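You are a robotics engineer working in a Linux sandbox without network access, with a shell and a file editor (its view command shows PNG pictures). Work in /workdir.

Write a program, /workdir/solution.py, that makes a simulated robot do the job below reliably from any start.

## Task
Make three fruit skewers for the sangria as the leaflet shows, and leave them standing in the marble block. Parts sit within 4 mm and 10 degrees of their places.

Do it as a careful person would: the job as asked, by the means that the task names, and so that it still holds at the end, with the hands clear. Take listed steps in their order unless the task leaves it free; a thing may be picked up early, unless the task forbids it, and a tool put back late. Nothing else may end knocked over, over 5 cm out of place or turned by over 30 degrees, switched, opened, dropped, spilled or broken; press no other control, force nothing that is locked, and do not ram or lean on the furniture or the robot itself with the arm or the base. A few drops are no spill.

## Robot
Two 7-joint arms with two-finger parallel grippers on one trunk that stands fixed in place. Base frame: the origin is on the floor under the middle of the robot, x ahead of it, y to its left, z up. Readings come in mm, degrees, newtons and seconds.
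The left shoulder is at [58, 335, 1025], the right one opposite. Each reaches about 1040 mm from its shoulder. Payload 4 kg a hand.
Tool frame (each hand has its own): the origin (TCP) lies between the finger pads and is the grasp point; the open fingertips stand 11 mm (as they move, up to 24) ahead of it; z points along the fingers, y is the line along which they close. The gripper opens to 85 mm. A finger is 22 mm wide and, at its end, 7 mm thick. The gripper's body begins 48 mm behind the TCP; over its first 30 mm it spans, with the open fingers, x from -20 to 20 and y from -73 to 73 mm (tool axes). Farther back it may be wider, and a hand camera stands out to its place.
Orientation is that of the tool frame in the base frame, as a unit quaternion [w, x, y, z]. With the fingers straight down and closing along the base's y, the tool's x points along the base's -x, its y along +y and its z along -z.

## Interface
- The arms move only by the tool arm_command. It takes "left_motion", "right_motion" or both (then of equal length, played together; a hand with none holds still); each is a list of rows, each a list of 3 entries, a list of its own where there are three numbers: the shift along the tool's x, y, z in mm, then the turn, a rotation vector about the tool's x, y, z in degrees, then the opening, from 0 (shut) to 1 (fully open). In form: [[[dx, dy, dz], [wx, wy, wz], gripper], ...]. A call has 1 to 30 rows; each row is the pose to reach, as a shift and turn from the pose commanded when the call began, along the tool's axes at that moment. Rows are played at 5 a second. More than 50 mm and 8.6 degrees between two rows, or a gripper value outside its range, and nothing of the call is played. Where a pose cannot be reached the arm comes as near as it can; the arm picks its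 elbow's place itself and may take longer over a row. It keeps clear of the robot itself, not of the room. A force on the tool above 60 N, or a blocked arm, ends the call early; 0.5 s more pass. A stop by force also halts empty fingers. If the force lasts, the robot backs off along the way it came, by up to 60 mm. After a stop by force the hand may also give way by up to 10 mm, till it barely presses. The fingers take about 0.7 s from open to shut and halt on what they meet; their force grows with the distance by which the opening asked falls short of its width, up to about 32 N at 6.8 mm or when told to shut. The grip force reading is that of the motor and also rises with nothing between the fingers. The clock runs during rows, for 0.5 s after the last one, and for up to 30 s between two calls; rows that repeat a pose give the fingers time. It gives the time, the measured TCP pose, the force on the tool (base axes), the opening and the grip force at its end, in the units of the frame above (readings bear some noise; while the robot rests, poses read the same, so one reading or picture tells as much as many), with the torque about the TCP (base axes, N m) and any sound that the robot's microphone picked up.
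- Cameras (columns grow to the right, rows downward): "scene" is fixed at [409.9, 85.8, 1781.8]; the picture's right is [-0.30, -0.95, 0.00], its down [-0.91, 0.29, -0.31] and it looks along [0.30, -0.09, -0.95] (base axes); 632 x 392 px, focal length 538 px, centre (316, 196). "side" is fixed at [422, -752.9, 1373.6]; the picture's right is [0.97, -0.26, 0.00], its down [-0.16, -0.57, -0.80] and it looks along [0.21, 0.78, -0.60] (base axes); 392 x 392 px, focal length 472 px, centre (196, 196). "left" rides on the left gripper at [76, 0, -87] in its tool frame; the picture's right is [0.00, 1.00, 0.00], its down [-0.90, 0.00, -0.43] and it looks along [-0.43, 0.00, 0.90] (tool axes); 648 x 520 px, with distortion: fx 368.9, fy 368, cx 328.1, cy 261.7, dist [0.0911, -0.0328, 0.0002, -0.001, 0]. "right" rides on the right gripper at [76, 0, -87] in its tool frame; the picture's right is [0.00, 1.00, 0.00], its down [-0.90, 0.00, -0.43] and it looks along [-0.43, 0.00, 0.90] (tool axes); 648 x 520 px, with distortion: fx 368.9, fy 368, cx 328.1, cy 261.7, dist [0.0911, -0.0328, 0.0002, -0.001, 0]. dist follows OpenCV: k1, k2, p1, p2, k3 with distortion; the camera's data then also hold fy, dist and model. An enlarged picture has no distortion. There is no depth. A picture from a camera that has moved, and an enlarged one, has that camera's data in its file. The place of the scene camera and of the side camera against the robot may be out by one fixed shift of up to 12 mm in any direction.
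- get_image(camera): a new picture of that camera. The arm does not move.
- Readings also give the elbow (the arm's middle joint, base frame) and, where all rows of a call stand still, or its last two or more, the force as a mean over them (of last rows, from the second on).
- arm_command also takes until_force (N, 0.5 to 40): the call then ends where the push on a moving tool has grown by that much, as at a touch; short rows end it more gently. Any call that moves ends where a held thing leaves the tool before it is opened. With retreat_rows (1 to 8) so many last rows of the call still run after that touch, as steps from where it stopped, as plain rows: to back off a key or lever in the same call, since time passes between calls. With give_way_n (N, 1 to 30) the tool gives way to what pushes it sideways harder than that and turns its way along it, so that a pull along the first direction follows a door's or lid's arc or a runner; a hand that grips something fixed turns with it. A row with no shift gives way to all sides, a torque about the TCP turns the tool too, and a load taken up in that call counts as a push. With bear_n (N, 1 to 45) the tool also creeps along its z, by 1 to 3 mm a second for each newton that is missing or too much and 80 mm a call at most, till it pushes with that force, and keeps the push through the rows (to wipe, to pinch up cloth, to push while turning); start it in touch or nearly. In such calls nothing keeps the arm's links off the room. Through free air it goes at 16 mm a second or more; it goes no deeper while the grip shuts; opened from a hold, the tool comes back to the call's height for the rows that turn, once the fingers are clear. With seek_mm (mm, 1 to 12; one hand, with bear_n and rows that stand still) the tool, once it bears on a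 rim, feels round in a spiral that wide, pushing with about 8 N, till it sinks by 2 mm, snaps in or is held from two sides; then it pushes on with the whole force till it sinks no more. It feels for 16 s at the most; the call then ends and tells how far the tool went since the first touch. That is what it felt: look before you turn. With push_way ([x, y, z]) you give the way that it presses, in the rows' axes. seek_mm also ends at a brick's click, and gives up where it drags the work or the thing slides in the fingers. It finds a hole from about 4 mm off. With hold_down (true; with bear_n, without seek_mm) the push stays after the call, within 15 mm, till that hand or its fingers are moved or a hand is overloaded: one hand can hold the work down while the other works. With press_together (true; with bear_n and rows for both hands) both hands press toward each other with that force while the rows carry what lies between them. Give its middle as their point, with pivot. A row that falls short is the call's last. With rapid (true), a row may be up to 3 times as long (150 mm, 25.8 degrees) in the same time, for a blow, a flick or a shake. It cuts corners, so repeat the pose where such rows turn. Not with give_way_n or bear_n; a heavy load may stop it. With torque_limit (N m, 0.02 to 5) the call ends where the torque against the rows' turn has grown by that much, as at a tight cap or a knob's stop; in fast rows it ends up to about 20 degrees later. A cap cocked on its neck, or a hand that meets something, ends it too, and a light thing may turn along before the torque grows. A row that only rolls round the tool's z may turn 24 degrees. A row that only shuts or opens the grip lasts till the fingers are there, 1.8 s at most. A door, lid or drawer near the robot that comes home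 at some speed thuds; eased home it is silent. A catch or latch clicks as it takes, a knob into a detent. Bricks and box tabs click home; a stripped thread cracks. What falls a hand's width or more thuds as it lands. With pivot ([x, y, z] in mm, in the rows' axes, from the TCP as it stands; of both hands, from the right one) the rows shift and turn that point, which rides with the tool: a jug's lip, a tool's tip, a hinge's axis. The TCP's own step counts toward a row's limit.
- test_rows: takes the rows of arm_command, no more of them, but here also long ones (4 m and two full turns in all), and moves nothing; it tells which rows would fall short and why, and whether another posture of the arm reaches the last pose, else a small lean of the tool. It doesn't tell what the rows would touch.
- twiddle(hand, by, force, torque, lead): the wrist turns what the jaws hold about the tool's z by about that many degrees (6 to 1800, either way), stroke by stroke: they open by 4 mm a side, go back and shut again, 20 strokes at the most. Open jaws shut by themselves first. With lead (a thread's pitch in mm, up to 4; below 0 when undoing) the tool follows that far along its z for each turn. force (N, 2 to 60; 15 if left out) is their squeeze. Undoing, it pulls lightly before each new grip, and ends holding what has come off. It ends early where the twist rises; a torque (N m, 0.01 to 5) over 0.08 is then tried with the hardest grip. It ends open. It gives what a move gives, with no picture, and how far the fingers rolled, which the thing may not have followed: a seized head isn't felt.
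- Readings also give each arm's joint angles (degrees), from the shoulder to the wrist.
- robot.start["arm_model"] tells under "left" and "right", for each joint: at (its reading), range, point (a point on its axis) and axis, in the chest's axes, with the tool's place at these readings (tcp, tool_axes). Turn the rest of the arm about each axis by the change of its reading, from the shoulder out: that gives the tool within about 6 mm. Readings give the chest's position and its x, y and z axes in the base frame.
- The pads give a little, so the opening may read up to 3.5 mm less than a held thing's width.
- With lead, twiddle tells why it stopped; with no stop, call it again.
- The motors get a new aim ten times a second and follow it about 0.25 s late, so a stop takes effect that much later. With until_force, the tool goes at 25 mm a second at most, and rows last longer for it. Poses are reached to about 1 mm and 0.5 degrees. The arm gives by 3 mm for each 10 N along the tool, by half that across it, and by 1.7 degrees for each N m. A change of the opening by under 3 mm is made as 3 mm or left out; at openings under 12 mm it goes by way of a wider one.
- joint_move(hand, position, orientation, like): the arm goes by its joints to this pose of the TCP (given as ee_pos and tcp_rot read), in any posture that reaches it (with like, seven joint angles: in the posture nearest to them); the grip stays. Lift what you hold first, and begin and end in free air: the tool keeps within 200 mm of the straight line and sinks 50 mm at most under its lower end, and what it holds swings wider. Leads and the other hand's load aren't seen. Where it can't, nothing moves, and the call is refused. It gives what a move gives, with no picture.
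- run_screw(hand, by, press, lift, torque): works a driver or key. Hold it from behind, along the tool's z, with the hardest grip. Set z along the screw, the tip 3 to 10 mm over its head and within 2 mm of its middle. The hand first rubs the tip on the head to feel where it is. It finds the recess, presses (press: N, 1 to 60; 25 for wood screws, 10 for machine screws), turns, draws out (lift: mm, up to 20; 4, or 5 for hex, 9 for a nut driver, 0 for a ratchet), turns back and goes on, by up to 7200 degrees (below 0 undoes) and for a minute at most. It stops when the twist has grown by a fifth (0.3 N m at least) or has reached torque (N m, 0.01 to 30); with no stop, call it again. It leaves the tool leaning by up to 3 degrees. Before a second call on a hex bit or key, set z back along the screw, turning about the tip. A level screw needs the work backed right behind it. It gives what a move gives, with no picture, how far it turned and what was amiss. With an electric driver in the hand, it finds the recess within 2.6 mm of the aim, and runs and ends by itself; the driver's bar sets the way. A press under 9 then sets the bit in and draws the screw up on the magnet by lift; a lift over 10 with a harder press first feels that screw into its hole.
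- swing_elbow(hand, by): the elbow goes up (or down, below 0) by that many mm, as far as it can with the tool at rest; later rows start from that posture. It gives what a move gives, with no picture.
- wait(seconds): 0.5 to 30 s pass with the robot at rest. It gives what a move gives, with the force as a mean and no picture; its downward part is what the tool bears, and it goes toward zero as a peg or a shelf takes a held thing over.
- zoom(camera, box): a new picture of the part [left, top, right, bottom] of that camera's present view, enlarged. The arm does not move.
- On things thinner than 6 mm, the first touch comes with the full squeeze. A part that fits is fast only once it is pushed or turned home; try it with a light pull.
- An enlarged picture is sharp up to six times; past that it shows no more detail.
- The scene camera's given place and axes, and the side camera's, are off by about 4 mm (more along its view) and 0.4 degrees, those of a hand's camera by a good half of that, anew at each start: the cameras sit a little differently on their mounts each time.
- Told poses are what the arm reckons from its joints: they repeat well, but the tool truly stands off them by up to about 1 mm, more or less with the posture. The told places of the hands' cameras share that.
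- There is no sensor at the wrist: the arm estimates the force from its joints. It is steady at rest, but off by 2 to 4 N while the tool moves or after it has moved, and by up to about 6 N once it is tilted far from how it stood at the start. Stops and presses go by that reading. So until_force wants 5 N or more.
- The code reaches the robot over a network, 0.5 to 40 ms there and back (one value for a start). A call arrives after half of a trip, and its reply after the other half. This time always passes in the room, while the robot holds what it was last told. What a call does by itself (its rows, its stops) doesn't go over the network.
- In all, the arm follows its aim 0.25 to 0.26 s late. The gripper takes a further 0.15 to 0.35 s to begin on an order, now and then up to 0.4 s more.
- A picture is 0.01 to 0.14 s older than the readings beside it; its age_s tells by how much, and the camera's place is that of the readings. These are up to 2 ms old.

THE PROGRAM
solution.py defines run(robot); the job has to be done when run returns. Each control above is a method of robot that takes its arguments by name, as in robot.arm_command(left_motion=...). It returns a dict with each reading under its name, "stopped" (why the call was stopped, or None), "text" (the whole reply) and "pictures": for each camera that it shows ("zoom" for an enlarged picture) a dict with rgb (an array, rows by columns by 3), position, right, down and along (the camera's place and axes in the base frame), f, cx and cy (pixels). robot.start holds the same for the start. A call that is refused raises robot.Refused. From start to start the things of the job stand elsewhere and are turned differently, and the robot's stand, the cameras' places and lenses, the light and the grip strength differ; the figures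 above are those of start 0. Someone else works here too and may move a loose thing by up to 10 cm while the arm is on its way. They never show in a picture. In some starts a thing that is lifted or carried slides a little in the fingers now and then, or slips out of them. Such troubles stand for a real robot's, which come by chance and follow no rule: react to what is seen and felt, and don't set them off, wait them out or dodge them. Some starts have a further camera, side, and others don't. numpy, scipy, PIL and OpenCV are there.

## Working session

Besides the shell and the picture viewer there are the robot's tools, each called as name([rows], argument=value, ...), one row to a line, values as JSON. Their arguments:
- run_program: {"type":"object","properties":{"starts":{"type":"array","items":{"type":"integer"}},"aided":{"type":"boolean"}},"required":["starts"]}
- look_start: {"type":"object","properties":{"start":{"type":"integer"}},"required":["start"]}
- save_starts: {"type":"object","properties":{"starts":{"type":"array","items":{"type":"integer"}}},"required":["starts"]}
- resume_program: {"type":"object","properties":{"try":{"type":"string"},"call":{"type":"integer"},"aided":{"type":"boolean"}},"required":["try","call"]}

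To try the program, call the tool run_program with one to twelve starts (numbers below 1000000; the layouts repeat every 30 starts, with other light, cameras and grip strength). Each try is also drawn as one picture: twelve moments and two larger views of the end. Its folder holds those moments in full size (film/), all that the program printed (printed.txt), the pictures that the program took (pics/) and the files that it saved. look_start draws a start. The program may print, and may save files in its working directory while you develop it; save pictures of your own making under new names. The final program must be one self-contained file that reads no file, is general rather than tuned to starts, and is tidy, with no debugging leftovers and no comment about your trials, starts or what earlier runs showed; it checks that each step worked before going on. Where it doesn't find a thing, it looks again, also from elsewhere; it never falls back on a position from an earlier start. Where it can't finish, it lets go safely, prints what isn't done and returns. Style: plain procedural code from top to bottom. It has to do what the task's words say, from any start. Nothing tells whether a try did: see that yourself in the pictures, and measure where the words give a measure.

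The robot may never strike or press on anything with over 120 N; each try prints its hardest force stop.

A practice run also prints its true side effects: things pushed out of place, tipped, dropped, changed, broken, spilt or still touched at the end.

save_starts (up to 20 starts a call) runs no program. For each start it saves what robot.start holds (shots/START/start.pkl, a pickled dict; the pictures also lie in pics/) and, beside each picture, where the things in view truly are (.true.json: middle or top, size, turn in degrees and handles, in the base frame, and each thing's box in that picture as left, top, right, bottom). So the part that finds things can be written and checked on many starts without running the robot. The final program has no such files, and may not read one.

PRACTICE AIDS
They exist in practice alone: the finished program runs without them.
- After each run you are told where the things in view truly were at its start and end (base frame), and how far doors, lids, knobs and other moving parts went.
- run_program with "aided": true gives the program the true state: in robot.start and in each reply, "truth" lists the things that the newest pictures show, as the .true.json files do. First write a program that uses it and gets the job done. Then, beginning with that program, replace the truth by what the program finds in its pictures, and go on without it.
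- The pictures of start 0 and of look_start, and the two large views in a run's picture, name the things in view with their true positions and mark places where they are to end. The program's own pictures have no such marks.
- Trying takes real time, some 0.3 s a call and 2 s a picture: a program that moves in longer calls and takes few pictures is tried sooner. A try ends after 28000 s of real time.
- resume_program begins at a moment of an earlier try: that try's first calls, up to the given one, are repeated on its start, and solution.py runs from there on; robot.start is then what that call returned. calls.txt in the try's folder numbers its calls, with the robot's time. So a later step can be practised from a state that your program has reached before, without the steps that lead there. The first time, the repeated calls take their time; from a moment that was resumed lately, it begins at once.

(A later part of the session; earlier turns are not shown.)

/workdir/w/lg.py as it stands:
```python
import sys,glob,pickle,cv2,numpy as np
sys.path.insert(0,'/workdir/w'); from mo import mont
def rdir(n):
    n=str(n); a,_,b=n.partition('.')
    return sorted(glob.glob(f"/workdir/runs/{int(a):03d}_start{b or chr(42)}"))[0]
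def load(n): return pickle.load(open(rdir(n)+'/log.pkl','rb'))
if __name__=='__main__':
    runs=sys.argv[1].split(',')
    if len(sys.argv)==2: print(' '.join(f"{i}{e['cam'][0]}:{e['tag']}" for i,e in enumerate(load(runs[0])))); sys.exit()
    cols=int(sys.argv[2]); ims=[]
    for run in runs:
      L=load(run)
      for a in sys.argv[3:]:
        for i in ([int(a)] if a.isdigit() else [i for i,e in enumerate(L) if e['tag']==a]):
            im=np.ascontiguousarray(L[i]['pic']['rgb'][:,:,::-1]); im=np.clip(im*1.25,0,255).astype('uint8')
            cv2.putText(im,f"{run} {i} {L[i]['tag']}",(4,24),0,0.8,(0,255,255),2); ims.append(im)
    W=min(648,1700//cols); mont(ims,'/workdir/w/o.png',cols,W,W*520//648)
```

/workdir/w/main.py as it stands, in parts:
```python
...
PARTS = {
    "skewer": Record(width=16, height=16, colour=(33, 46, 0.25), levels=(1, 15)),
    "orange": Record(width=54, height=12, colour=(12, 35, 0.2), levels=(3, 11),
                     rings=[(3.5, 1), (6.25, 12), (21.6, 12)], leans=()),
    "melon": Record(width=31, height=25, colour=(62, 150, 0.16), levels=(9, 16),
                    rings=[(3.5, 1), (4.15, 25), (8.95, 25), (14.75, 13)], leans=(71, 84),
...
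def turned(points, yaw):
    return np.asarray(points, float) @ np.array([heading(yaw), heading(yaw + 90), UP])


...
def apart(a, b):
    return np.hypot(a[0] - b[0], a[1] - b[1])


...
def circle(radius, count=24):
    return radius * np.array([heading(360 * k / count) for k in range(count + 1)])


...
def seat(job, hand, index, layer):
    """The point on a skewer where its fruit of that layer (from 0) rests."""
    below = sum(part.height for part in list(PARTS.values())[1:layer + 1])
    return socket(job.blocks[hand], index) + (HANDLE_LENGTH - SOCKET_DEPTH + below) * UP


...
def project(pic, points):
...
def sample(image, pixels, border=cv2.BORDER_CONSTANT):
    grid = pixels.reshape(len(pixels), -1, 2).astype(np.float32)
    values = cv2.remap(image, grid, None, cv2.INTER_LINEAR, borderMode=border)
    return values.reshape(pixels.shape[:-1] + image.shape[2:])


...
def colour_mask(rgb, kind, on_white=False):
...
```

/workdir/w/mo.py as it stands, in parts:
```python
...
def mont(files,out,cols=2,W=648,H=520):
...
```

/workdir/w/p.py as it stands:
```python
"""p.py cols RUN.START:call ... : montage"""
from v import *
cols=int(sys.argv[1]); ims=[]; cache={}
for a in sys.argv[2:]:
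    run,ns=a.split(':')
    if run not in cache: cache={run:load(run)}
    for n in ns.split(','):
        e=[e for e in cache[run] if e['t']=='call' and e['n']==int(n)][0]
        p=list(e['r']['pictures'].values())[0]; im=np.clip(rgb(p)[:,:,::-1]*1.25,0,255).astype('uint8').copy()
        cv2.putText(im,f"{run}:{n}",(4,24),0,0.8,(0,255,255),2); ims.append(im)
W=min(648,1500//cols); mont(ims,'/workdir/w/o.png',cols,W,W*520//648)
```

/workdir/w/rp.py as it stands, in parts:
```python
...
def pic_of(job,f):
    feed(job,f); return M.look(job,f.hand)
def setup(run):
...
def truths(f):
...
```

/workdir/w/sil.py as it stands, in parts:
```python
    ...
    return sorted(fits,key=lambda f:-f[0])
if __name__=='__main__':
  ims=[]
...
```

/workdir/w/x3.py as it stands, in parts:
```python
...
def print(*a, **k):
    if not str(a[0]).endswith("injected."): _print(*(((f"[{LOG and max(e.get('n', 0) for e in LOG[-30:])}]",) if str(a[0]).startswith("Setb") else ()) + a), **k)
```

run_program(starts=[0,1,2,4,9,10], aided=true)

```text
start 0: the program ran to its end; ended at 1313 s after 790 calls; force stops 0; side effects: none; picture: runs/018_start0/film.png
truly, at the start (base frame, mm): marble block middle [756.0, 5.0, 759.0], turned -83.0 degrees; bamboo skewer middle [573.0, -12.0, 748.0], turned 84.0 degrees; orange wheel middle [774.0, -240.0, 755.0], turned 45.0 degrees; melon ball middle [604.0, 325.0, 761.0], turned 151.0 degrees; lemon wheel middle [775.0, 310.0, 755.0], turned -20.0 degrees; cored strawberry middle [611.0, -350.0, 764.0], turned -105.0 degrees; bamboo skewer middle [630.0, -41.0, 748.0], turned -85.0 degrees; orange wheel middle [598.0, -255.0, 755.0], turned -5.0 degrees; melon ball middle [687.0, 319.0, 761.0], turned -43.0 degrees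; lemon wheel middle [681.0, 221.0, 755.0], turned -86.0 degrees; cored strawberry middle [598.0, 232.0, 764.0], turned 130.0 degrees; bamboo skewer middle [672.0, -12.0, 748.0], turned 92.0 degrees; orange wheel middle [695.0, -342.0, 755.0], turned -20.0 degrees; melon ball middle [767.0, 218.0, 761.0], turned 103.0 degrees; lemon wheel middle [689.0, -251.0, 755.0], turned 83.0 degrees; cored strawberry middle [781.0, -341.0, 764.0], turned -110.0 degrees
truly, at the end (base frame, mm): marble block middle [756.0, 5.0, 759.0], turned -83.0 degrees; bamboo skewer middle [766.0, -73.0, 840.0], turned -173.0 degrees; orange wheel middle [746.0, 82.0, 824.0], turned 3.0 degrees; melon ball middle [746.0, 82.0, 842.0], turned -152.0 degrees; lemon wheel middle [757.0, 4.0, 861.0], turned -173.0 degrees; cored strawberry middle [766.0, -74.0, 882.0], turned -148.0 degrees; bamboo skewer middle [757.0, 4.0, 840.0], turned 7.0 degrees; orange wheel middle [758.0, 4.0, 824.0], turned -48.0 degrees; melon ball middle [756.0, 4.0, 842.0], turned 14.0 degrees; lemon wheel middle [746.0, 83.0, 861.0], turned -28.0 degrees; cored strawberry middle [747.0, 82.0, 882.0], turned -118.0 degrees; bamboo skewer middle [746.0, 82.0, 840.0], turned 7.0 degrees; orange wheel middle [766.0, -73.0, 824.0], turned -63.0 degrees; melon ball middle [765.0, -73.0, 842.0], turned 58.0 degrees; lemon wheel middle [767.0, -73.0, 861.0], turned 41.0 degrees; cored strawberry middle [757.0, 4.0, 882.0], turned -150.0 degrees
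[53] inject skewer stand_skewer/travel [608.  -4. 844.] [33. 42.] op 0.0
[127] inject skewer stand_skewer/travel [595. -24. 838.] [-36.  30.] op 0.0
[164] inject skewer stand_skewer [730. -78. 853.] [ 7. 68.] op 0.0
[377] inject melon thread_fruit [698. -80. 960.] [ 7. 41.] op 0.0
[451] inject melon thread_fruit [641. -87. 851.] [ 7. 40.] op 0.5
[522] inject lemon thread_fruit/aim_at_pin [737.  82. 959.] [ 7. 40.] op 0.0
[648] inject strawberry thread_fruit [623.  67. 864.] [ 7. 40.] op 0.0
[710] inject strawberry pick/close_on [ 776. -347.  817.] [50. 40.] op 2.9
Skewer 1: done
Skewer 2: done
Skewer 3: done
calls 790 real 892

start 1: the program ran to its end; ended at 1283 s after 784 calls; force stops 0; side effects: none; picture: runs/018_start1/film.png
truly, at the start (base frame, mm): marble block middle [749.0, -27.0, 759.0], turned -89.0 degrees; bamboo skewer middle [584.0, -24.0, 748.0], turned 90.0 degrees; orange wheel middle [763.0, -249.0, 755.0], turned 39.0 degrees; melon ball middle [606.0, 301.0, 761.0], turned 151.0 degrees; lemon wheel middle [777.0, 289.0, 755.0], turned -19.0 degrees; cored strawberry middle [590.0, -341.0, 764.0], turned -111.0 degrees; bamboo skewer middle [631.0, 35.0, 748.0], turned -95.0 degrees; orange wheel middle [587.0, -245.0, 755.0], turned -11.0 degrees; melon ball middle [689.0, 297.0, 761.0], turned -43.0 degrees; lemon wheel middle [684.0, 198.0, 755.0], turned -85.0 degrees; cored strawberry middle [601.0, 208.0, 764.0], turned 131.0 degrees; bamboo skewer middle [681.0, 10.0, 748.0], turned 86.0 degrees; orange wheel middle [675.0, -342.0, 755.0], turned -26.0 degrees; melon ball middle [770.0, 196.0, 761.0], turned 104.0 degrees; lemon wheel middle [678.0, -251.0, 755.0], turned 77.0 degrees; cored strawberry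 middle [759.0, -350.0, 764.0], turned -116.0 degrees
truly, at the end (base frame, mm): marble block middle [749.0, -27.0, 759.0], turned -89.0 degrees; bamboo skewer middle [748.0, 50.0, 840.0], turned 1.0 degrees; orange wheel middle [748.0, -27.0, 824.0], turned -13.0 degrees; melon ball middle [747.0, 51.0, 892.0], turned 133.0 degrees; lemon wheel middle [777.0, 289.0, 755.0], turned -19.0 degrees; cored strawberry middle [590.0, -341.0, 764.0], turned -111.0 degrees; bamboo skewer middle [749.0, -27.0, 840.0], turned 1.0 degrees; orange wheel middle [748.0, 50.0, 824.0], turned -59.0 degrees; melon ball middle [747.0, 49.0, 842.0], turned 9.0 degrees; lemon wheel middle [684.0, 198.0, 755.0], turned -85.0 degrees; cored strawberry middle [601.0, 208.0, 764.0], turned 131.0 degrees; bamboo skewer middle [751.0, -105.0, 840.0], turned 1.0 degrees; orange wheel middle [751.0, -105.0, 824.0], turned -75.0 degrees; melon ball middle [746.0, 49.0, 867.0], turned 155.0 degrees; lemon wheel middle [678.0, -251.0, 755.0], turned 77.0 degrees; cored strawberry middle [759.0, -350.0, 764.0], turned -116.0 degrees
t [625.  50. 863.] [ 2. 40.] op 0.0
[392] Setback with the melon for socket 1: it is not seen in its place.
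[441] Setback with the melon for socket 1: it is not seen in its place.
[481] inject melon thread_fruit/lower [741.  52. 934.] [ 2. 40.] op 4.3
[504] Setback with the melon for socket 1: no loose melon is seen within reach.
[518] Setback with the melon for socket 1: no loose melon is seen within reach.
[532] Setback with the melon for socket 1: no loose melon is seen within reach.
[546] Setback with the melon for socket 1: no loose melon is seen within reach.
[560] Setback with the melon for socket 1: no loose melon is seen within reach.
[574] Setback with the melon for socket 1: no loose melon is seen within reach.
[588] Setback with the melon for socket 1: no loose melon is seen within reach.
[602] Setback with the melon for socket 1: no loose melon is seen within reach.
[616] Setback with the melon for socket 2: no loose melon is seen within reach.
[630] Setback with the melon for socket 2: no loose melon is seen within reach.
[644] Setback with the melon for socket 2: no loose melon is seen within reach.
[658] Setback with the melon for socket 2: no loose melon is seen within reach.
[672] Setback with the melon for socket 2: no loose melon is seen within reach.
[686] Setback with the melon for socket 2: no loose melon is seen within reach.
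[700] Setback with the melon for socket 2: no loose melon is seen within reach.
[714] Setback with the melon for socket 2: no loose melon is seen within reach.
[728] Setback with the melon for socket 2: no loose melon is seen within reach.
[742] Setback with the melon for socket 2: no loose melon is seen within reach.
[756] Setback with the melon for socket 2: no loose melon is seen within reach.
[770] Setback with the melon for socket 2: no loose melon is seen within reach.
[784] Setback with the melon for socket 3: no loose melon is seen within reach.
Traceback (most recent call last):
  File "solution.py", line 1097, in run
    try: _run(spy)
         ~~~~^^^^^
  File "solution.py", line 1042, in run
    if len(stack) == step and add_part(job, kind, index):
                              ~~~~~~~~^^^^^^^^^^^^^^^^^^
  File "solution.py", line 1017, in add_part
    recover(job)
    ~~~~~~~^^^^^
  File "solution.py", line 1091, in recover
    if job.setbacks >= MAXSET: raise KeyError('enough setbacks')
                               ^^^^^^^^^^^^^^^^^^^^^^^^^^^^^^^^^
KeyError: 'enough setbacks'
calls 784 real 946

start 2: the program ran to its end; ended at 990 s after 613 calls; force stops 0; side effects: none; picture: runs/018_start2/film.png
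truly, at the start (base frame, mm): marble block middle [761.0, -11.0, 759.0], turned -91.0 degrees; bamboo skewer middle [584.0, -47.0, 748.0], turned 94.0 degrees; orange wheel middle [776.0, -242.0, 755.0], turned 34.0 degrees; melon ball middle [583.0, 284.0, 761.0], turned 155.0 degrees; lemon wheel middle [755.0, 283.0, 755.0], turned -16.0 degrees; cored strawberry middle [595.0, -318.0, 764.0], turned -116.0 degrees; bamboo skewer middle [635.0, 24.0, 748.0], turned -82.0 degrees; orange wheel middle [601.0, -222.0, 755.0], turned -16.0 degrees; melon ball middle [667.0, 285.0, 761.0], turned -39.0 degrees; lemon wheel middle [668.0, 187.0, 755.0], turned -82.0 degrees; cored strawberry middle [585.0, 191.0, 764.0], turned 135.0 degrees; bamboo skewer middle [687.0, 13.0, 748.0], turned 86.0 degrees; orange wheel middle [680.0, -327.0, 755.0], turned -31.0 degrees; melon ball middle [754.0, 190.0, 761.0], turned 107.0 degrees; lemon wheel middle [691.0, -237.0, 755.0], turned 72.0 degrees; cored strawberry middle [764.0, -342.0, 764.0], turned -121.0 degrees
truly, at the end (base frame, mm): marble block middle [761.0, -11.0, 759.0], turned -91.0 degrees; bamboo skewer middle [760.0, -89.0, 840.0], turned 0.0 degrees; orange wheel middle [760.0, -90.0, 824.0], turned -53.0 degrees; melon ball middle [759.0, -89.0, 842.0], turned 8.0 degrees; lemon wheel middle [761.0, -11.0, 861.0], turned 70.0 degrees; cored strawberry middle [762.0, -11.0, 882.0], turned -166.0 degrees; bamboo skewer middle [762.0, -11.0, 840.0], turned -1.0 degrees; orange wheel middle [762.0, 67.0, 824.0], turned -67.0 degrees; melon ball middle [762.0, 67.0, 842.0], turned 16.0 degrees; lemon wheel middle [762.0, 67.0, 861.0], turned -32.0 degrees; cored strawberry middle [763.0, 67.0, 882.0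], turned -176.0 degrees; bamboo skewer middle [763.0, 67.0, 840.0], turned -1.0 degrees; orange wheel middle [762.0, -11.0, 824.0], turned -80.0 degrees; melon ball middle [761.0, -12.0, 842.0], turned 161.0 degrees; lemon wheel middle [760.0, -89.0, 861.0], turned 21.0 degrees; cored strawberry middle [760.0, -89.0, 882.0], turned -170.0 degrees
[56] inject skewer stand_skewer [744. -10. 854.] [-1. 68.] op 4.4
[178] inject orange thread_fruit/travel [ 728. -247.  814.] [50. 40.] op 13.3
[316] inject melon thread_fruit/aim_at_pin [751. -10. 958.] [-1. 40.] op 17.7
[414] inject lemon thread_fruit/aim_at_pin [756.  67. 955.] [-1. 40.] op 25.8
Skewer 1: done
Skewer 2: done
Skewer 3: done
calls 613 real 703

start 4: the program ran to its end; ended at 987 s after 605 calls; force stops 0; side effects: none; picture: runs/018_start4/film.png
truly, at the start (base frame, mm): marble block middle [753.0, 20.0, 759.0], turned -96.0 degrees; bamboo skewer middle [578.0, -62.0, 748.0], turned 84.0 degrees; orange wheel middle [760.0, -231.0, 755.0], turned 38.0 degrees; melon ball middle [615.0, 341.0, 761.0], turned 155.0 degrees; lemon wheel middle [787.0, 341.0, 755.0], turned -15.0 degrees; cored strawberry middle [585.0, -320.0, 764.0], turned -112.0 degrees; bamboo skewer middle [629.0, -1.0, 748.0], turned -88.0 degrees; orange wheel middle [584.0, -224.0, 755.0], turned -12.0 degrees; melon ball middle [698.0, 343.0, 761.0], turned -39.0 degrees; lemon wheel middle [700.0, 244.0, 755.0], turned -81.0 degrees; cored strawberry middle [617.0, 248.0, 764.0], turned 135.0 degrees; bamboo skewer middle [671.0, 7.0, 748.0], turned 91.0 degrees; orange wheel middle [670.0, -323.0, 755.0], turned -27.0 degrees; melon ball middle [787.0, 248.0, 761.0], turned 108.0 degrees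; lemon wheel middle [675.0, -232.0, 755.0], turned 76.0 degrees; cored strawberry middle [755.0, -332.0, 764.0], turned -117.0 degrees
truly, at the end (base frame, mm): marble block middle [753.0, 20.0, 759.0], turned -96.0 degrees; bamboo skewer middle [753.0, 20.0, 840.0], turned -6.0 degrees; orange wheel middle [753.0, 20.0, 824.0], turned -17.0 degrees; melon ball middle [743.0, -58.0, 842.0], turned -123.0 degrees; lemon wheel middle [762.0, 97.0, 861.0], turned 28.0 degrees; cored strawberry middle [753.0, 19.0, 882.0], turned -174.0 degrees; bamboo skewer middle [744.0, -58.0, 840.0], turned 174.0 degrees; orange wheel middle [761.0, 98.0, 824.0], turned -66.0 degrees; melon ball middle [761.0, 98.0, 842.0], turned 21.0 degrees; lemon wheel middle [753.0, 21.0, 861.0], turned -37.0 degrees; cored strawberry middle [762.0, 97.0, 882.0], turned 179.0 degrees; bamboo skewer middle [762.0, 98.0, 840.0], turned -6.0 degrees; orange wheel middle [744.0, -58.0, 824.0], turned -85.0 degrees; melon ball middle [752.0, 20.0, 842.0], turned 153.0 degrees; lemon wheel middle [744.0, -58.0, 861.0], turned 13.0 degrees; cored strawberry middle [743.0, -58.0, 882.0], turned -171.0 degrees
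[58] inject skewer stand_skewer/lower [734.  21. 844.] [-7. 68.] op 4.3
[98] inject skewer stand_skewer/travel [605.  74. 857.] [-6. 68.] op 1.9
[222] Setback with the orange for socket 2: the orange slipped out of the fingers.
[295] inject melon thread_fruit/aim_at_pin [752.  98. 958.] [-7. 40.] op 0.0
[330] inject melon thread_fruit/travel [613. 274. 817.] [-40.  40.] op 5.7
[550] inject strawberry thread_fruit/lower [742.  22. 938.] [-6. 40.] op 20.0
Skewer 1: done
Skewer 2: done
Skewer 3: done
calls 605 real 673

start 9: the program ran to its end; ended at 1263 s after 733 calls; force stops 0; side effects: none; picture: runs/018_start9/film.png
truly, at the start (base frame, mm): marble block middle [754.0, -28.0, 759.0], turned -89.0 degrees; bamboo skewer middle [566.0, -42.0, 748.0], turned 94.0 degrees; orange wheel middle [782.0, -219.0, 755.0], turned 41.0 degrees; melon ball middle [607.0, 335.0, 761.0], turned 154.0 degrees; lemon wheel middle [778.0, 330.0, 755.0], turned -17.0 degrees; cored strawberry middle [611.0, -316.0, 764.0], turned -109.0 degrees; bamboo skewer middle [642.0, 73.0, 748.0], turned -92.0 degrees; orange wheel middle [606.0, -220.0, 755.0], turned -10.0 degrees; melon ball middle [690.0, 334.0, 761.0], turned -40.0 degrees; lemon wheel middle [689.0, 236.0, 755.0], turned -83.0 degrees; cored strawberry middle [606.0, 242.0, 764.0], turned 133.0 degrees; bamboo skewer middle [686.0, 6.0, 748.0], turned 92.0 degrees; orange wheel middle [696.0, -315.0, 755.0], turned -25.0 degrees; melon ball middle [775.0, 237.0, 761.0], turned 106.0 degrees; lemon wheel middle [697.0, -224.0, 755.0], turned 79.0 degrees; cored strawberry middle [781.0, -321.0, 764.0], turned -114.0 degrees
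truly, at the end (base frame, mm): marble block middle [754.0, -28.0, 759.0], turned -89.0 degrees; bamboo skewer middle [754.0, -28.0, 840.0], turned 2.0 degrees; orange wheel middle [752.0, 50.0, 824.0], turned -8.0 degrees; melon ball middle [752.0, 50.0, 842.0], turned -176.0 degrees; lemon wheel middle [752.0, 48.0, 861.0], turned 34.0 degrees; cored strawberry middle [754.0, -27.0, 882.0], turned 126.0 degrees; bamboo skewer middle [752.0, 49.0, 840.0], turned 1.0 degrees; orange wheel middle [754.0, -28.0, 824.0], turned -57.0 degrees; melon ball middle [754.0, -28.0, 842.0], turned 11.0 degrees; lemon wheel middle [755.0, -27.0, 861.0], turned -32.0 degrees; cored strawberry middle [752.0, 49.0, 882.0], turned -162.0 degrees; bamboo skewer middle [755.0, -107.0, 840.0], turned 2.0 degrees; orange wheel middle [754.0, -106.0, 824.0], turned -73.0 degrees; melon ball middle [754.0, -107.0, 842.0], turned 158.0 degrees; lemon wheel middle [755.0, -106.0, 861.0], turned 30.0 degrees; cored strawberry middle [755.0, -106.0, 882.0], turned -162.0 degrees
[36] inject skewer pick/close_on [684.  36. 796.] [-87. -22.] op 0.0
[66] inject skewer stand_skewer/travel [620. -29. 830.] [53. 15.] op 0.0
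[96] inject skewer stand_skewer/travel [608.   6. 854.] [ 9. 56.] op 16.0
[314] inject melon thread_fruit/lower [744.  47. 954.] [ 1. 40.] op 7.6
[501] inject strawberry thread_fruit/travel [608. 203. 817.] [-39.  40.] op 0.0
[566] inject strawberry thread_fruit [687. -29. 958.] [ 2. 40.] op 0.0
Skewer 1: done
Skewer 2: done
Skewer 3: done
calls 733 real 853

start 10: the program ran to its end; ended at 1511 s after 904 calls; force stops 0; side effects: none; picture: runs/018_start10/film.png
truly, at the start (base frame, mm): marble block middle [756.0, -1.0, 759.0], turned -86.0 degrees; bamboo skewer middle [577.0, 21.0, 748.0], turned 84.0 degrees; orange wheel middle [776.0, -261.0, 755.0], turned 33.0 degrees; melon ball middle [605.0, 316.0, 761.0], turned 156.0 degrees; lemon wheel middle [777.0, 317.0, 755.0], turned -15.0 degrees; cored strawberry middle [594.0, -334.0, 764.0], turned -117.0 degrees; bamboo skewer middle [639.0, -24.0, 748.0], turned -90.0 degrees; orange wheel middle [601.0, -239.0, 755.0], turned -17.0 degrees; melon ball middle [688.0, 318.0, 761.0], turned -38.0 degrees; lemon wheel middle [691.0, 220.0, 755.0], turned -81.0 degrees; cored strawberry middle [608.0, 223.0, 764.0], turned 135.0 degrees; bamboo skewer middle [679.0, -30.0, 748.0], turned 86.0 degrees; orange wheel middle [679.0, -344.0, 755.0], turned -32.0 degrees; melon ball middle [777.0, 224.0, 761.0], turned 108.0 degrees; lemon wheel middle [691.0, -254.0, 755.0], turned 71.0 degrees; cored strawberry middle [762.0, -361.0, 764.0], turned -122.0 degrees
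truly, at the end (base frame, mm): marble block middle [756.0, -1.0, 759.0], turned -86.0 degrees; bamboo skewer middle [756.0, -1.0, 840.0], turned 4.0 degrees; orange wheel middle [755.0, -1.0, 824.0], turned -13.0 degrees; melon ball middle [751.0, 76.0, 842.0], turned -165.0 degrees; lemon wheel middle [750.0, 77.0, 861.0], turned 32.0 degrees; cored strawberry middle [594.0, -334.0, 764.0], turned -117.0 degrees; bamboo skewer middle [750.0, 77.0, 840.0], turned 94.0 degrees; orange wheel middle [751.0, 78.0, 824.0], turned -63.0 degrees; melon ball middle [755.0, 0.0, 842.0], turned 60.0 degrees; lemon wheel middle [756.0, -1.0, 886.0], turned -25.0 degrees; cored strawberry middle [608.0, 223.0, 764.0], turned 135.0 degrees; bamboo skewer middle [761.0, -79.0, 840.0], turned 4.0 degrees; orange wheel middle [761.0, -79.0, 824.0], turned -34.0 degrees; melon ball middle [755.0, -1.0, 867.0], turned -98.0 degrees; lemon wheel middle [756.0, 0.0, 898.0], turned 24.0 degrees; cored strawberry middle [762.0, -361.0, 764.0], turned -122.0 degrees
avel [ 639. -348.  814.] [50. 40.] op 0.0
[344] Setback with the melon for socket 1: the melon slipped out of the fingers.
[383] inject melon thread_fruit/aim_at_pin [742.  77. 954.] [ 4. 40.] op 0.0
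[420] Setback with the melon for socket 2: the melon slipped out of the fingers.
[454] inject melon pick/put_down/lower [631.  49. 762.] [90. 56.] op 28.8
[508] Setback with the melon for socket 2: it is not seen in its place.
[558] Setback with the melon for socket 3: no loose melon is seen within reach.
[573] Setback with the melon for socket 3: no loose melon is seen within reach.
[587] Setback with the melon for socket 3: no loose melon is seen within reach.
[601] Setback with the melon for socket 3: no loose melon is seen within reach.
[615] Setback with the melon for socket 3: no loose melon is seen within reach.
[629] Setback with the melon for socket 3: no loose melon is seen within reach.
[643] Setback with the melon for socket 3: no loose melon is seen within reach.
[657] Setback with the melon for socket 3: no loose melon is seen within reach.
[671] Setback with the melon for socket 3: no loose melon is seen within reach.
[685] Setback with the melon for socket 3: no loose melon is seen within reach.
[699] Setback with the melon for socket 3: no loose melon is seen within reach.
[713] Setback with the melon for socket 3: no loose melon is seen within reach.
[777] inject lemon thread_fruit/lower [750.  -1. 949.] [ 4. 40.] op 0.0
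[828] Setback with the lemon for socket 2: it is not seen in its place.
[848] Setback with the lemon for socket 2: no loose lemon is seen within reach.
[862] Setback with the lemon for socket 2: no loose lemon is seen within reach.
[876] Setback with the lemon for socket 2: no loose lemon is seen within reach.
[890] Setback with the lemon for socket 2: no loose lemon is seen within reach.
[904] Setback with the lemon for socket 2: no loose lemon is seen within reach.
Traceback (most recent call last):
  File "solution.py", line 1097, in run
    try: _run(spy)
         ~~~~^^^^^
  File "solution.py", line 1042, in run
    if len(stack) == step and add_part(job, kind, index):
                              ~~~~~~~~^^^^^^^^^^^^^^^^^^
  File "solution.py", line 1017, in add_part
    recover(job)
    ~~~~~~~^^^^^
  File "solution.py", line 1091, in recover
    if job.setbacks >= MAXSET: raise KeyError('enough setbacks')
                               ^^^^^^^^^^^^^^^^^^^^^^^^^^^^^^^^^
KeyError: 'enough setbacks'
calls 904 real 1099
```

```bash
cd /workdir/w; head -8 ../runs/018_start1/printed.txt; python3 v.py 18.1 0 520 in_place | cut -c1-120; python3 v.py 18.10 300 900 in_place | cut -c1-120
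```

```text
[36] inject skewer stand_skewer/lower [731.  52. 839.] [ 2. 68.] op 25.6
[122] inject skewer pick/close_on [684.  43. 809.] [-95. -16.] op 0.0
[157] inject skewer stand_skewer [ 713. -106.  853.] [ 1. 68.] op 16.0
[250] inject orange pick/close_on [ 759. -253.  800.] [50. 40.] op 0.0
[342] inject melon thread_fruit [625.  50. 863.] [ 2. 40.] op 0.0
[392] Setback with the melon for socket 1: it is not seen in its place.
[441] Setback with the melon for socket 1: it is not seen in its place.
[481] inject melon thread_fruit/lower [741.  52. 934.] [ 2. 40.] op 4.3
    47 in_place < add_part (skewer, 0) -> False  
    86 in_place < add_part (skewer, 0) -> True  
    111 in_place < add_part (skewer, 1) -> True  
    168 in_place < add_part (skewer, 2) -> False  
    209 in_place < add_part (skewer, 2) -> True  
    237 in_place < add_part (orange, 0) -> True  
    297 in_place < add_part (orange, 1) -> True  
    327 in_place < add_part (orange, 2) -> True  
    347 in_place < add_part (melon, 0) -> False  
    392 in_place < add_part (melon, 0) -> False  
    395 in_place < add_part (melon, 0) -> False  
    441 in_place < add_part (melon, 0) -> False  
    444 in_place < add_part (melon, 0) -> False  
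    488 in_place < add_part (melon, 0) -> False  
    329 in_place < add_part (orange, 2) -> True  
    349 in_place < add_part (melon, 0) -> False  
    388 in_place < add_part (melon, 0) -> True  
    425 in_place < add_part (melon, 1) -> False  
    508 in_place < add_part (melon, 1) -> False  
    511 in_place < add_part (melon, 1) -> False  
    556 in_place < add_part (melon, 1) -> True  
    755 in_place < add_part (lemon, 0) -> True  
    782 in_place < add_part (lemon, 1) -> False  
    828 in_place < add_part (lemon, 1) -> False  
    831 in_place < add_part (lemon, 1) -> False  
```

```bash
cd /workdir/w; python3 p.py 3 18.1:347,392,441 18.10:388,508,556 18.10:755,782,828
```

```text
(no output)
```

View /workdir/w/o.png

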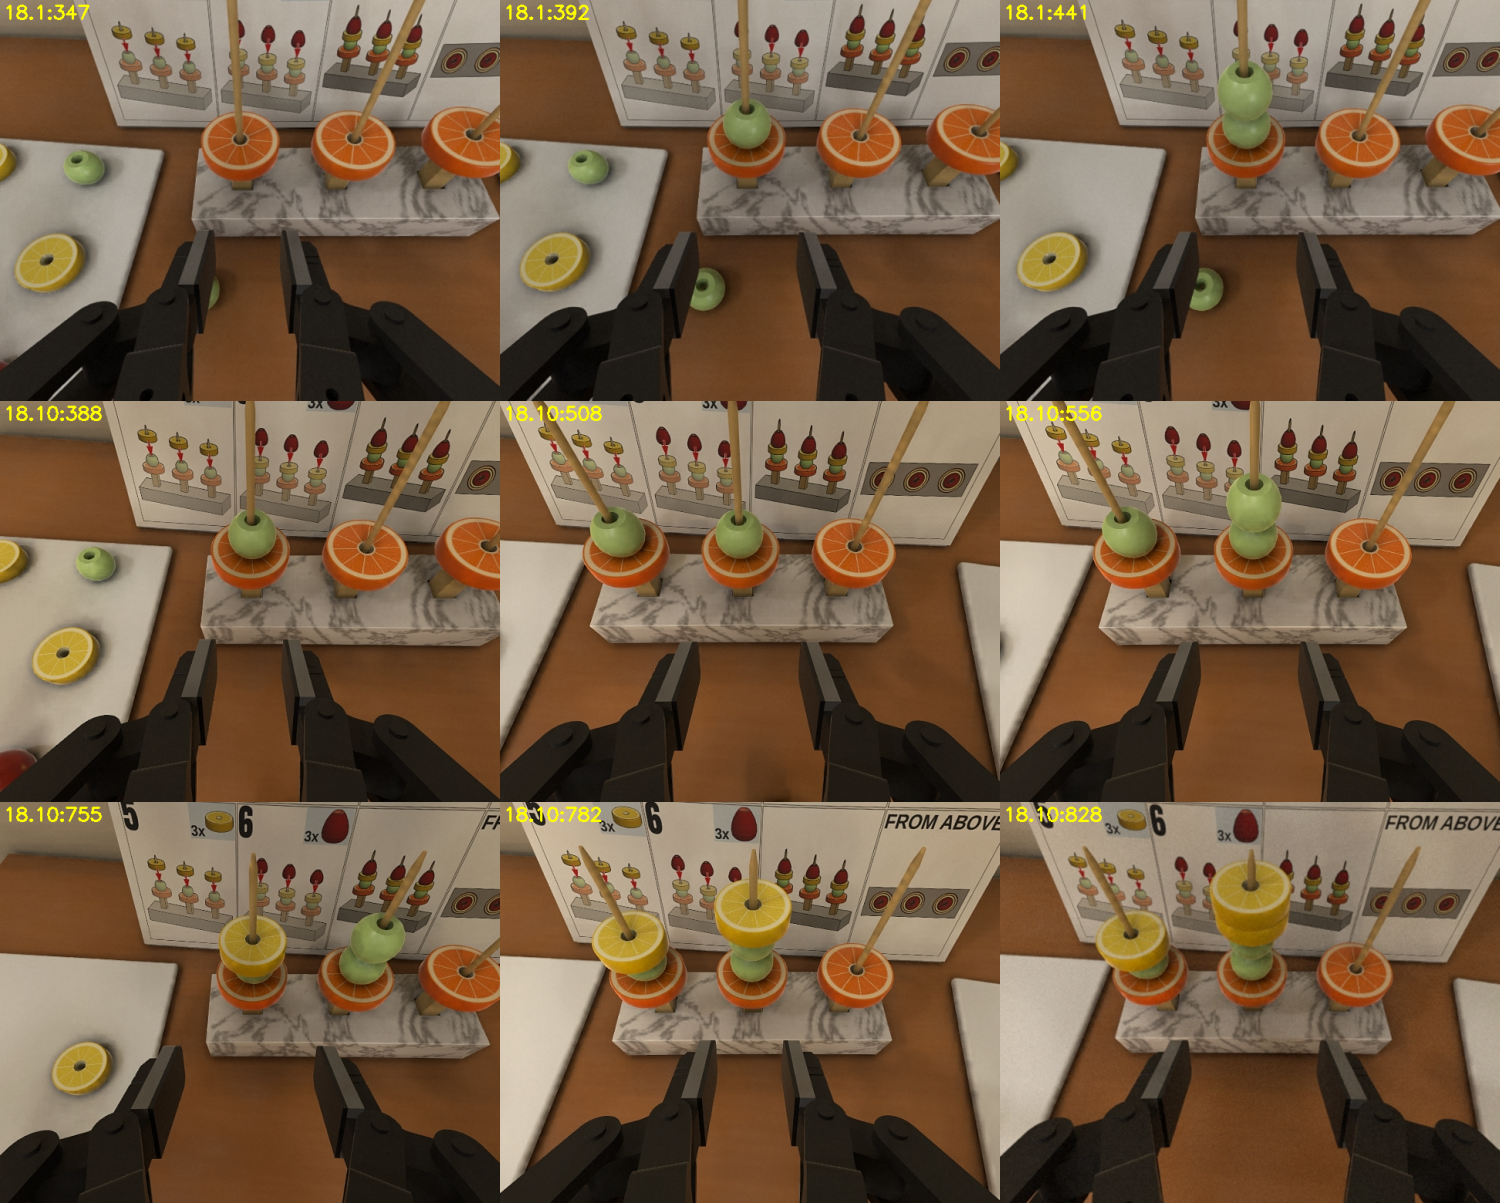

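```bash
cd /workdir/w; cat > ip0.py <<'EOF'
"""collect all in_place pictures"""
from rp import *
import glob
out=[]
for d in sorted(glob.glob('/workdir/runs/01[2-9]_start*')+glob.glob('/workdir/runs/02*_start*')):
    run=str(int(d.split('/')[-1][:3]))+'.'+d.split('start')[1]
    try: L=load(run); job,F=setup(run)
    except Exception as e: print(run,'skip',e); continue
    byn={f.n:f for f in F}; n=0; blocks=dict(job.blocks)
    for e in L:
        if e['t']=='call': n=e['n']
        if e['t']=='fn' and e['name']=='in_place' and n in byn:
            f=byn[n]; kind,index=e['args'][:2]
            if not f.truth: continue
            pic=pic_of(job,f); b=job.blocks[f.hand]; layer=list(M.PARTS).index(kind)-1
            rest=M.seat(job,f.hand,index,max(layer,0))
            want={'skewer':840,'orange':824,'melon':842,'lemon':861,'strawberry':882}[kind]
            true=any(t.kind==kind and M.apart(t.raw['centre'],rest)<8 and abs(t.raw['centre'][2]-want)<3 for t in truths(f))
            c=M.project(pic,rest); x0,y0=int(c[0])-110,max(0,int(c[1])-170)
            small={k:v for k,v in pic.items() if k not in('rgb','log','clear')}
            small['rgb']=pic['rgb'][y0:y0+280,x0:x0+220].astype(np.float16); small['cx']-=x0; small['cy']-=y0
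            out.append(dict(run=run,n=n,kind=kind,rest=rest,yaw=b.yaw,pic=small,true=true,said=bool(e['out']),hand=f.hand))
pickle.dump(out,open('inplace.pkl','wb')); print(len(out))
EOF
timeout 570 python3 ip0.py
```

```text
656
```

```bash
cd /workdir/w; cat > ip1.py <<'EOF'
from rp import *
D=pickle.load(open('inplace.pkl','rb'))
for d in D: d['pic']['rgb']=d['pic']['rgb'].astype(np.float32)
def old(d):
    kind,rest,yaw,pic=d['kind'],d['rest'],d['yaw'],d['pic']; part=M.PARTS[kind]
    if kind == "skewer":
        points = rest + M.turned([[-8, y, z] for y in (-5, -2.5, 0, 2.5, 5) for z in range(-32, -4, 4)], yaw)
    else:
        radius, height = (0.3 * part.width, part.height) if part.height < 20 else (0.45 * part.width, 0.6 * part.height)
        points = rest + height * M.UP + M.turned(M.circle(radius)[8:17], yaw)
    return points
def score(d,points): return M.sample(M.colour_mask(d['pic']["rgb"], d['kind']).astype(np.float32), M.project(d['pic'], points)).mean()
def report(f):
    for k in M.PARTS:
        T=sorted((round(float(f(d)),2),d['run'],d['n']) for d in D if d['kind']==k and d['true']); F=sorted(((round(float(f(d)),2),d['run'],d['n']) for d in D if d['kind']==k and not d['true']),reverse=True)
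        print(k,len(T),'true min',T[:6],'\n    ',len(F),'false max',F[:6])
if __name__=='__main__':
    report(lambda d:score(d,old(d)))
    for k in M.PARTS:
        H=[]
        for d in D:
            if d['kind']==k and d['true']:
                hsv=cv2.cvtColor(M.sample(d['pic']['rgb'],M.project(d['pic'],old(d)))[:,None].reshape(-1,1,3),cv2.COLOR_RGB2HSV)[:,0]
                H.append(np.median(np.stack([(hsv[:,0]+60)%360-60,hsv[:,1]*100],1),0))
        print(k,np.percentile(H,[0,5,50,95,100],axis=0).T)
EOF
python3 ip1.py
```

```text
skewer 127 true min [(0.99, '13.9', 64), (1.0, '12.0', 36), (1.0, '12.0', 62), (1.0, '12.0', 88), (1.0, '12.1', 37), (1.0, '12.1', 63)] 
     57 false max [(0.26, '17.3', 140), (0.05, '17.3', 103), (0.03, '18.10', 78), (0.03, '18.1', 47), (0.02, '18.10', 116), (0.0, '18.9', 107)]
orange 107 true min [(0.68, '13.4', 144), (0.68, '14.19', 118), (0.68, '17.5', 259), (0.7, '14.74', 144), (0.72, '13.10', 160), (0.73, '12.1', 197)] 
     9 false max [(0.0, '18.2', 183), (0.0, '18.10', 284), (0.0, '17.7', 267), (0.0, '14.18', 249), (0.0, '13.14', 214), (0.0, '13.14', 187)]
melon 107 true min [(0.67, '18.1', 395), (0.74, '18.1', 392), (0.77, '14.19', 229), (0.77, '18.1', 444), (0.78, '12.1', 255), (0.78, '12.1', 283)] 
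     25 false max [(0.0, '18.4', 335), (0.0, '18.2', 321), (0.0, '18.10', 425), (0.0, '18.10', 349), (0.0, '18.1', 347), (0.0, '18.0', 456)]
lemon 99 true min [(1.0, '12.0', 274), (1.0, '12.0', 300), (1.0, '12.0', 328), (1.0, '12.1', 341), (1.0, '12.1', 369), (1.0, '12.1', 397)] 
     11 false max [(0.39, '18.10', 828), (0.32, '18.10', 831), (0.11, '18.10', 782), (0.07, '18.2', 419), (0.06, '13.4', 303), (0.02, '14.19', 271)]
strawberry 98 true min [(0.67, '12.1', 426), (0.78, '14.19', 394), (0.84, '13.10', 414), (0.87, '14.34', 367), (0.89, '12.0', 355), (0.89, '12.5', 423)] 
     16 false max [(0.0, '18.9', 571), (0.0, '18.9', 506), (0.0, '18.0', 653), (0.0, '17.8', 667), (0.0, '17.8', 658), (0.0, '17.7', 604)]
skewer [[36.2 36.6 37.9 38.9 39.4]
 [43.7 46.4 49.3 52.6 54.2]]
orange [[23.6 23.8 24.5 25.3 25.5]
 [77.1 80.2 82.4 85.  86.7]]
melon [[74.2 75.2 78.4 82.2 84.8]
 [32.5 35.2 38.3 40.6 42.4]]
lemon [[48.4 48.6 49.9 51.  51.4]
 [64.  66.7 68.5 71.4 72.9]]
strawberry [[ 4.5  5.3  6.3  7.8  8.7]
 [74.1 80.  83.9 88.2 90. ]]
```

```bash
cd /workdir/w; cat > ip2.py <<'EOF'
from ip1 import *
sel=[('13.4',144),('14.19',118),('18.1',395),('14.19',229),('12.1',426),('14.19',394),('18.10',828),('17.3',140),('18.10',782),('18.2',419)]
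ims=[]
for r,n in sel:
    d=[d for d in D if d['run']==r and d['n']==n][0]; pic=d['pic']
    m=M.colour_mask(pic['rgb'],d['kind'])
    im=np.clip(pic['rgb'][:,:,::-1]*1.3,0,255).astype('uint8').copy()
    im2=im.copy(); im2[~m]//=4
    for I in (im,im2):
        I=cv2.resize(I,None,fx=3,fy=3)
        for p in M.project(pic,old(d)): cv2.circle(I,(int(p[0]*3+1),int(p[1]*3+1)),3,(255,0,0),-1)
        c=M.project(pic,d['rest'])*3; I=I[int(c[1])-220:int(c[1])+130,int(c[0])-150:int(c[0])+150].copy(); cv2.putText(I,f'{r}:{n}',(4,24),0,0.8,(0,255,255),2); ims.append(I)
mont(ims,'o.png',5,300,350)
EOF
python3 ip2.py
```

```text
(no output)
```

View /workdir/w/o.png

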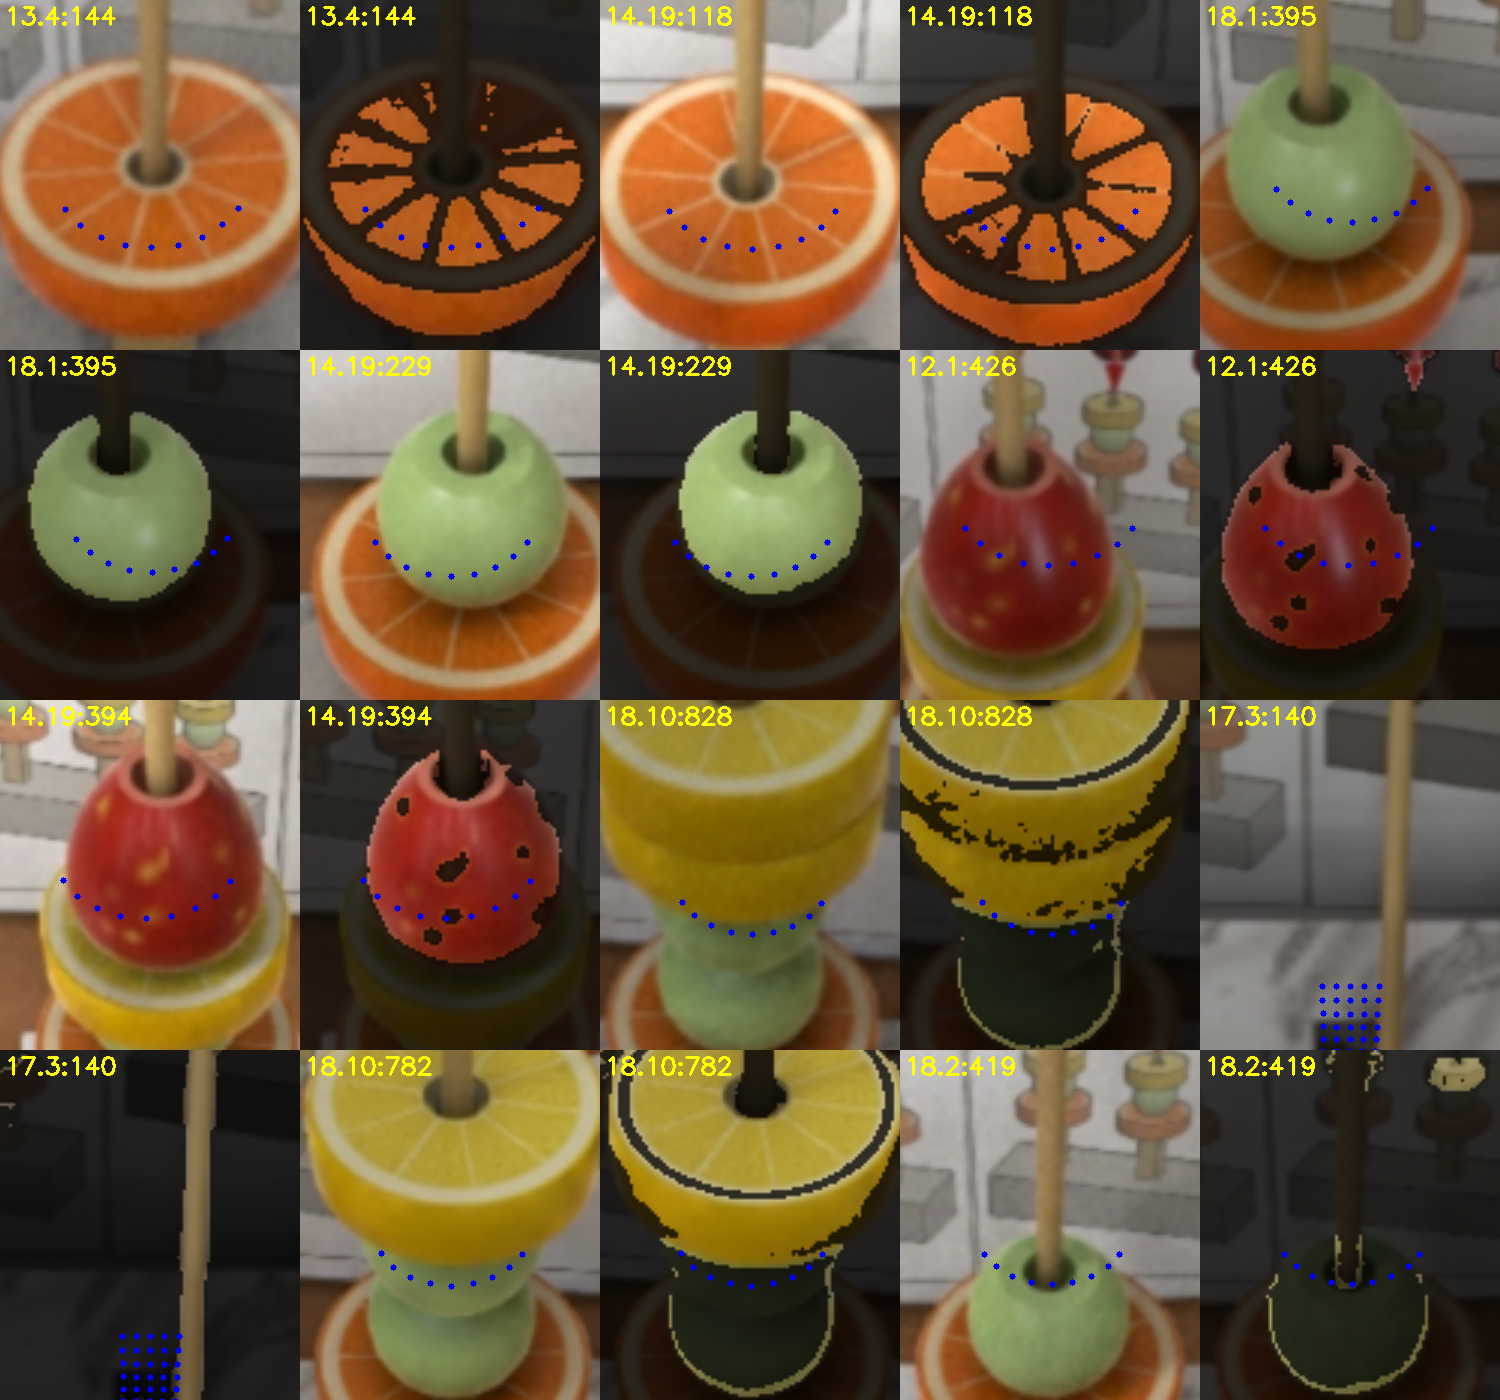

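```bash
cd /workdir/w; sed -i "s/small\['rgb'\]=pic/small['mask']=M.colour_mask(pic['rgb'],kind)[y0:y0+280,x0:x0+220]; small['rgb']=pic/" ip0.py; timeout 570 python3 ip0.py; cat > ip3.py <<'EOF'
from ip1 import *
from itertools import product
def sc(d,points,shift=(0,0,0)): return M.sample(d['pic']['mask'].astype(np.float32), M.project(d['pic'], points+shift)).mean()
def new(d):
    kind,rest,yaw=d['kind'],d['rest'],d['yaw']; part=M.PARTS[kind]
    heights=(-20,-14,-8) if kind=='skewer' else part.height*np.array([0.4,0.5,0.6])
    return rest+M.turned(list(product(part.width*np.linspace(-0.42,-0.15,7),(-3,-1.5,0,1.5,3),heights)),yaw)
report(lambda d:sc(d,old(d))); print()
report(lambda d:sc(d,new(d))); print()
report(lambda d:(min if d['true'] else max)(sc(d,new(d),s) for s in [(3,0,0),(-3,0,0),(0,3,0),(0,-3,0)]))
EOF
python3 ip3.py
```

```text
656
skewer 127 true min [(0.99, '13.9', 64), (1.0, '12.0', 36), (1.0, '12.0', 62), (1.0, '12.0', 88), (1.0, '12.1', 37), (1.0, '12.1', 63)] 
     57 false max [(0.26, '17.3', 140), (0.05, '17.3', 103), (0.03, '18.10', 78), (0.03, '18.1', 47), (0.02, '18.10', 116), (0.0, '18.9', 107)]
orange 107 true min [(0.78, '14.14', 497), (0.89, '14.14', 525), (0.89, '14.74', 144), (0.9, '18.10', 329), (0.91, '12.1', 197), (0.91, '14.104', 136)] 
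     9 false max [(0.0, '18.2', 183), (0.0, '18.10', 284), (0.0, '17.7', 267), (0.0, '14.18', 249), (0.0, '13.14', 214), (0.0, '13.14', 187)]
melon 107 true min [(0.67, '18.1', 395), (0.74, '18.1', 392), (0.77, '14.19', 229), (0.77, '18.1', 444), (0.78, '12.1', 255), (0.78, '12.1', 283)] 
     25 false max [(0.0, '18.4', 335), (0.0, '18.2', 321), (0.0, '18.10', 425), (0.0, '18.10', 349), (0.0, '18.1', 347), (0.0, '18.0', 456)]
lemon 99 true min [(1.0, '12.0', 274), (1.0, '12.0', 300), (1.0, '12.0', 328), (1.0, '12.1', 341), (1.0, '12.1', 369), (1.0, '12.1', 397)] 
     11 false max [(0.39, '18.10', 828), (0.32, '18.10', 831), (0.11, '18.10', 782), (0.07, '18.2', 419), (0.06, '13.4', 303), (0.02, '14.19', 271)]
strawberry 98 true min [(0.67, '12.1', 426), (0.78, '14.19', 394), (0.84, '13.10', 414), (0.87, '14.34', 367), (0.89, '12.0', 355), (0.89, '12.5', 423)] 
     16 false max [(0.0, '18.9', 571), (0.0, '18.9', 506), (0.0, '18.0', 653), (0.0, '17.8', 667), (0.0, '17.8', 658), (0.0, '17.7', 604)]

skewer 127 true min [(1.0, '12.0', 36), (1.0, '12.0', 62), (1.0, '12.0', 88), (1.0, '12.1', 37), (1.0, '12.1', 63), (1.0, '12.1', 114)] 
     57 false max [(0.0, '18.9', 107), (0.0, '18.9', 71), (0.0, '18.4', 106), (0.0, '18.4', 72), (0.0, '18.2', 70), (0.0, '18.10', 116)]
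orange 107 true min [(0.6, '12.1', 197), (0.6, '13.10', 132), (0.62, '13.10', 160), (0.62, '18.10', 235), (0.63, '13.14', 182), (0.63, '14.19', 118)] 
     9 false max [(0.0, '18.2', 183), (0.0, '18.10', 284), (0.0, '17.7', 267), (0.0, '14.18', 249), (0.0, '13.14', 214), (0.0, '13.14', 187)]
melon 107 true min [(0.95, '18.1', 488), (0.97, '14.19', 229), (0.98, '18.1', 395), (0.99, '14.19', 202), (0.99, '18.1', 392), (0.99, '18.1', 444)] 
     25 false max [(0.0, '18.4', 335), (0.0, '18.2', 321), (0.0, '18.10', 425), (0.0, '18.10', 349), (0.0, '18.1', 347), (0.0, '18.0', 456)]
lemon 99 true min [(0.66, '12.0', 274), (0.79, '13.9', 315), (0.8, '13.9', 287), (0.8, '14.14', 608), (0.81, '14.44', 309), (0.82, '14.74', 283)] 
     11 false max [(0.14, '17.8', 579), (0.14, '14.18', 444), (0.14, '14.17', 269), (0.14, '13.4', 303), (0.13, '17.6', 461), (0.12, '18.0', 529)]
strawberry 98 true min [(0.8, '13.10', 387), (0.81, '14.3', 373), (0.82, '14.19', 394), (0.82, '14.44', 392), (0.83, '12.6', 352), (0.83, '13.7', 387)] 
     16 false max [(0.0, '18.9', 571), (0.0, '18.9', 506), (0.0, '18.0', 653), (0.0, '17.8', 667), (0.0, '17.8', 658), (0.0, '17.7', 604)]

skewer 127 true min [(0.9, '12.1', 37), (0.95, '14.3', 64), (0.95, '16.0', 37), (0.97, '17.3', 207), (0.99, '13.10', 37), (1.0, '12.0', 36)] 
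     57 false max [(0.22, '17.3', 140), (0.0, '18.9', 107), (0.0, '18.9', 71), (0.0, '18.4', 106), (0.0, '18.4', 72), (0.0, '18.2', 70)]
orange 107 true min [(0.56, '13.10', 132), (0.56, '13.10', 160), (0.57, '12.1', 197), (0.57, '13.14', 154), (0.58, '14.104', 136), (0.59, '14.14', 497)] 
     9 false max [(0.0, '18.2', 183), (0.0, '18.10', 284), (0.0, '17.7', 267), (0.0, '14.18', 249), (0.0, '13.14', 214), (0.0, '13.14', 187)]
melon 107 true min [(0.78, '18.1', 488), (0.79, '14.19', 229), (0.83, '14.19', 202), (0.87, '13.10', 243), (0.87, '14.31', 261), (0.87, '18.1', 395)] 
     25 false max [(0.0, '18.4', 335), (0.0, '18.2', 321), (0.0, '18.10', 425), (0.0, '18.10', 349), (0.0, '18.1', 347), (0.0, '18.0', 456)]
lemon 99 true min [(0.46, '12.0', 274), (0.58, '14.14', 608), (0.61, '13.9', 287), (0.61, '13.9', 315), (0.63, '18.10', 755), (0.64, '14.74', 283)] 
     11 false max [(0.22, '18.10', 831), (0.22, '18.10', 828), (0.22, '14.18', 444), (0.21, '17.8', 579), (0.2, '17.6', 461), (0.19, '18.0', 529)]
strawberry 98 true min [(0.75, '17.7', 664), (0.77, '12.6', 352), (0.77, '13.10', 387), (0.77, '13.9', 370), (0.77, '14.15', 368), (0.77, '14.3', 373)] 
     16 false max [(0.0, '18.9', 571), (0.0, '18.9', 506), (0.0, '18.0', 653), (0.0, '17.8', 667), (0.0, '17.8', 658), (0.0, '17.7', 604)]
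```

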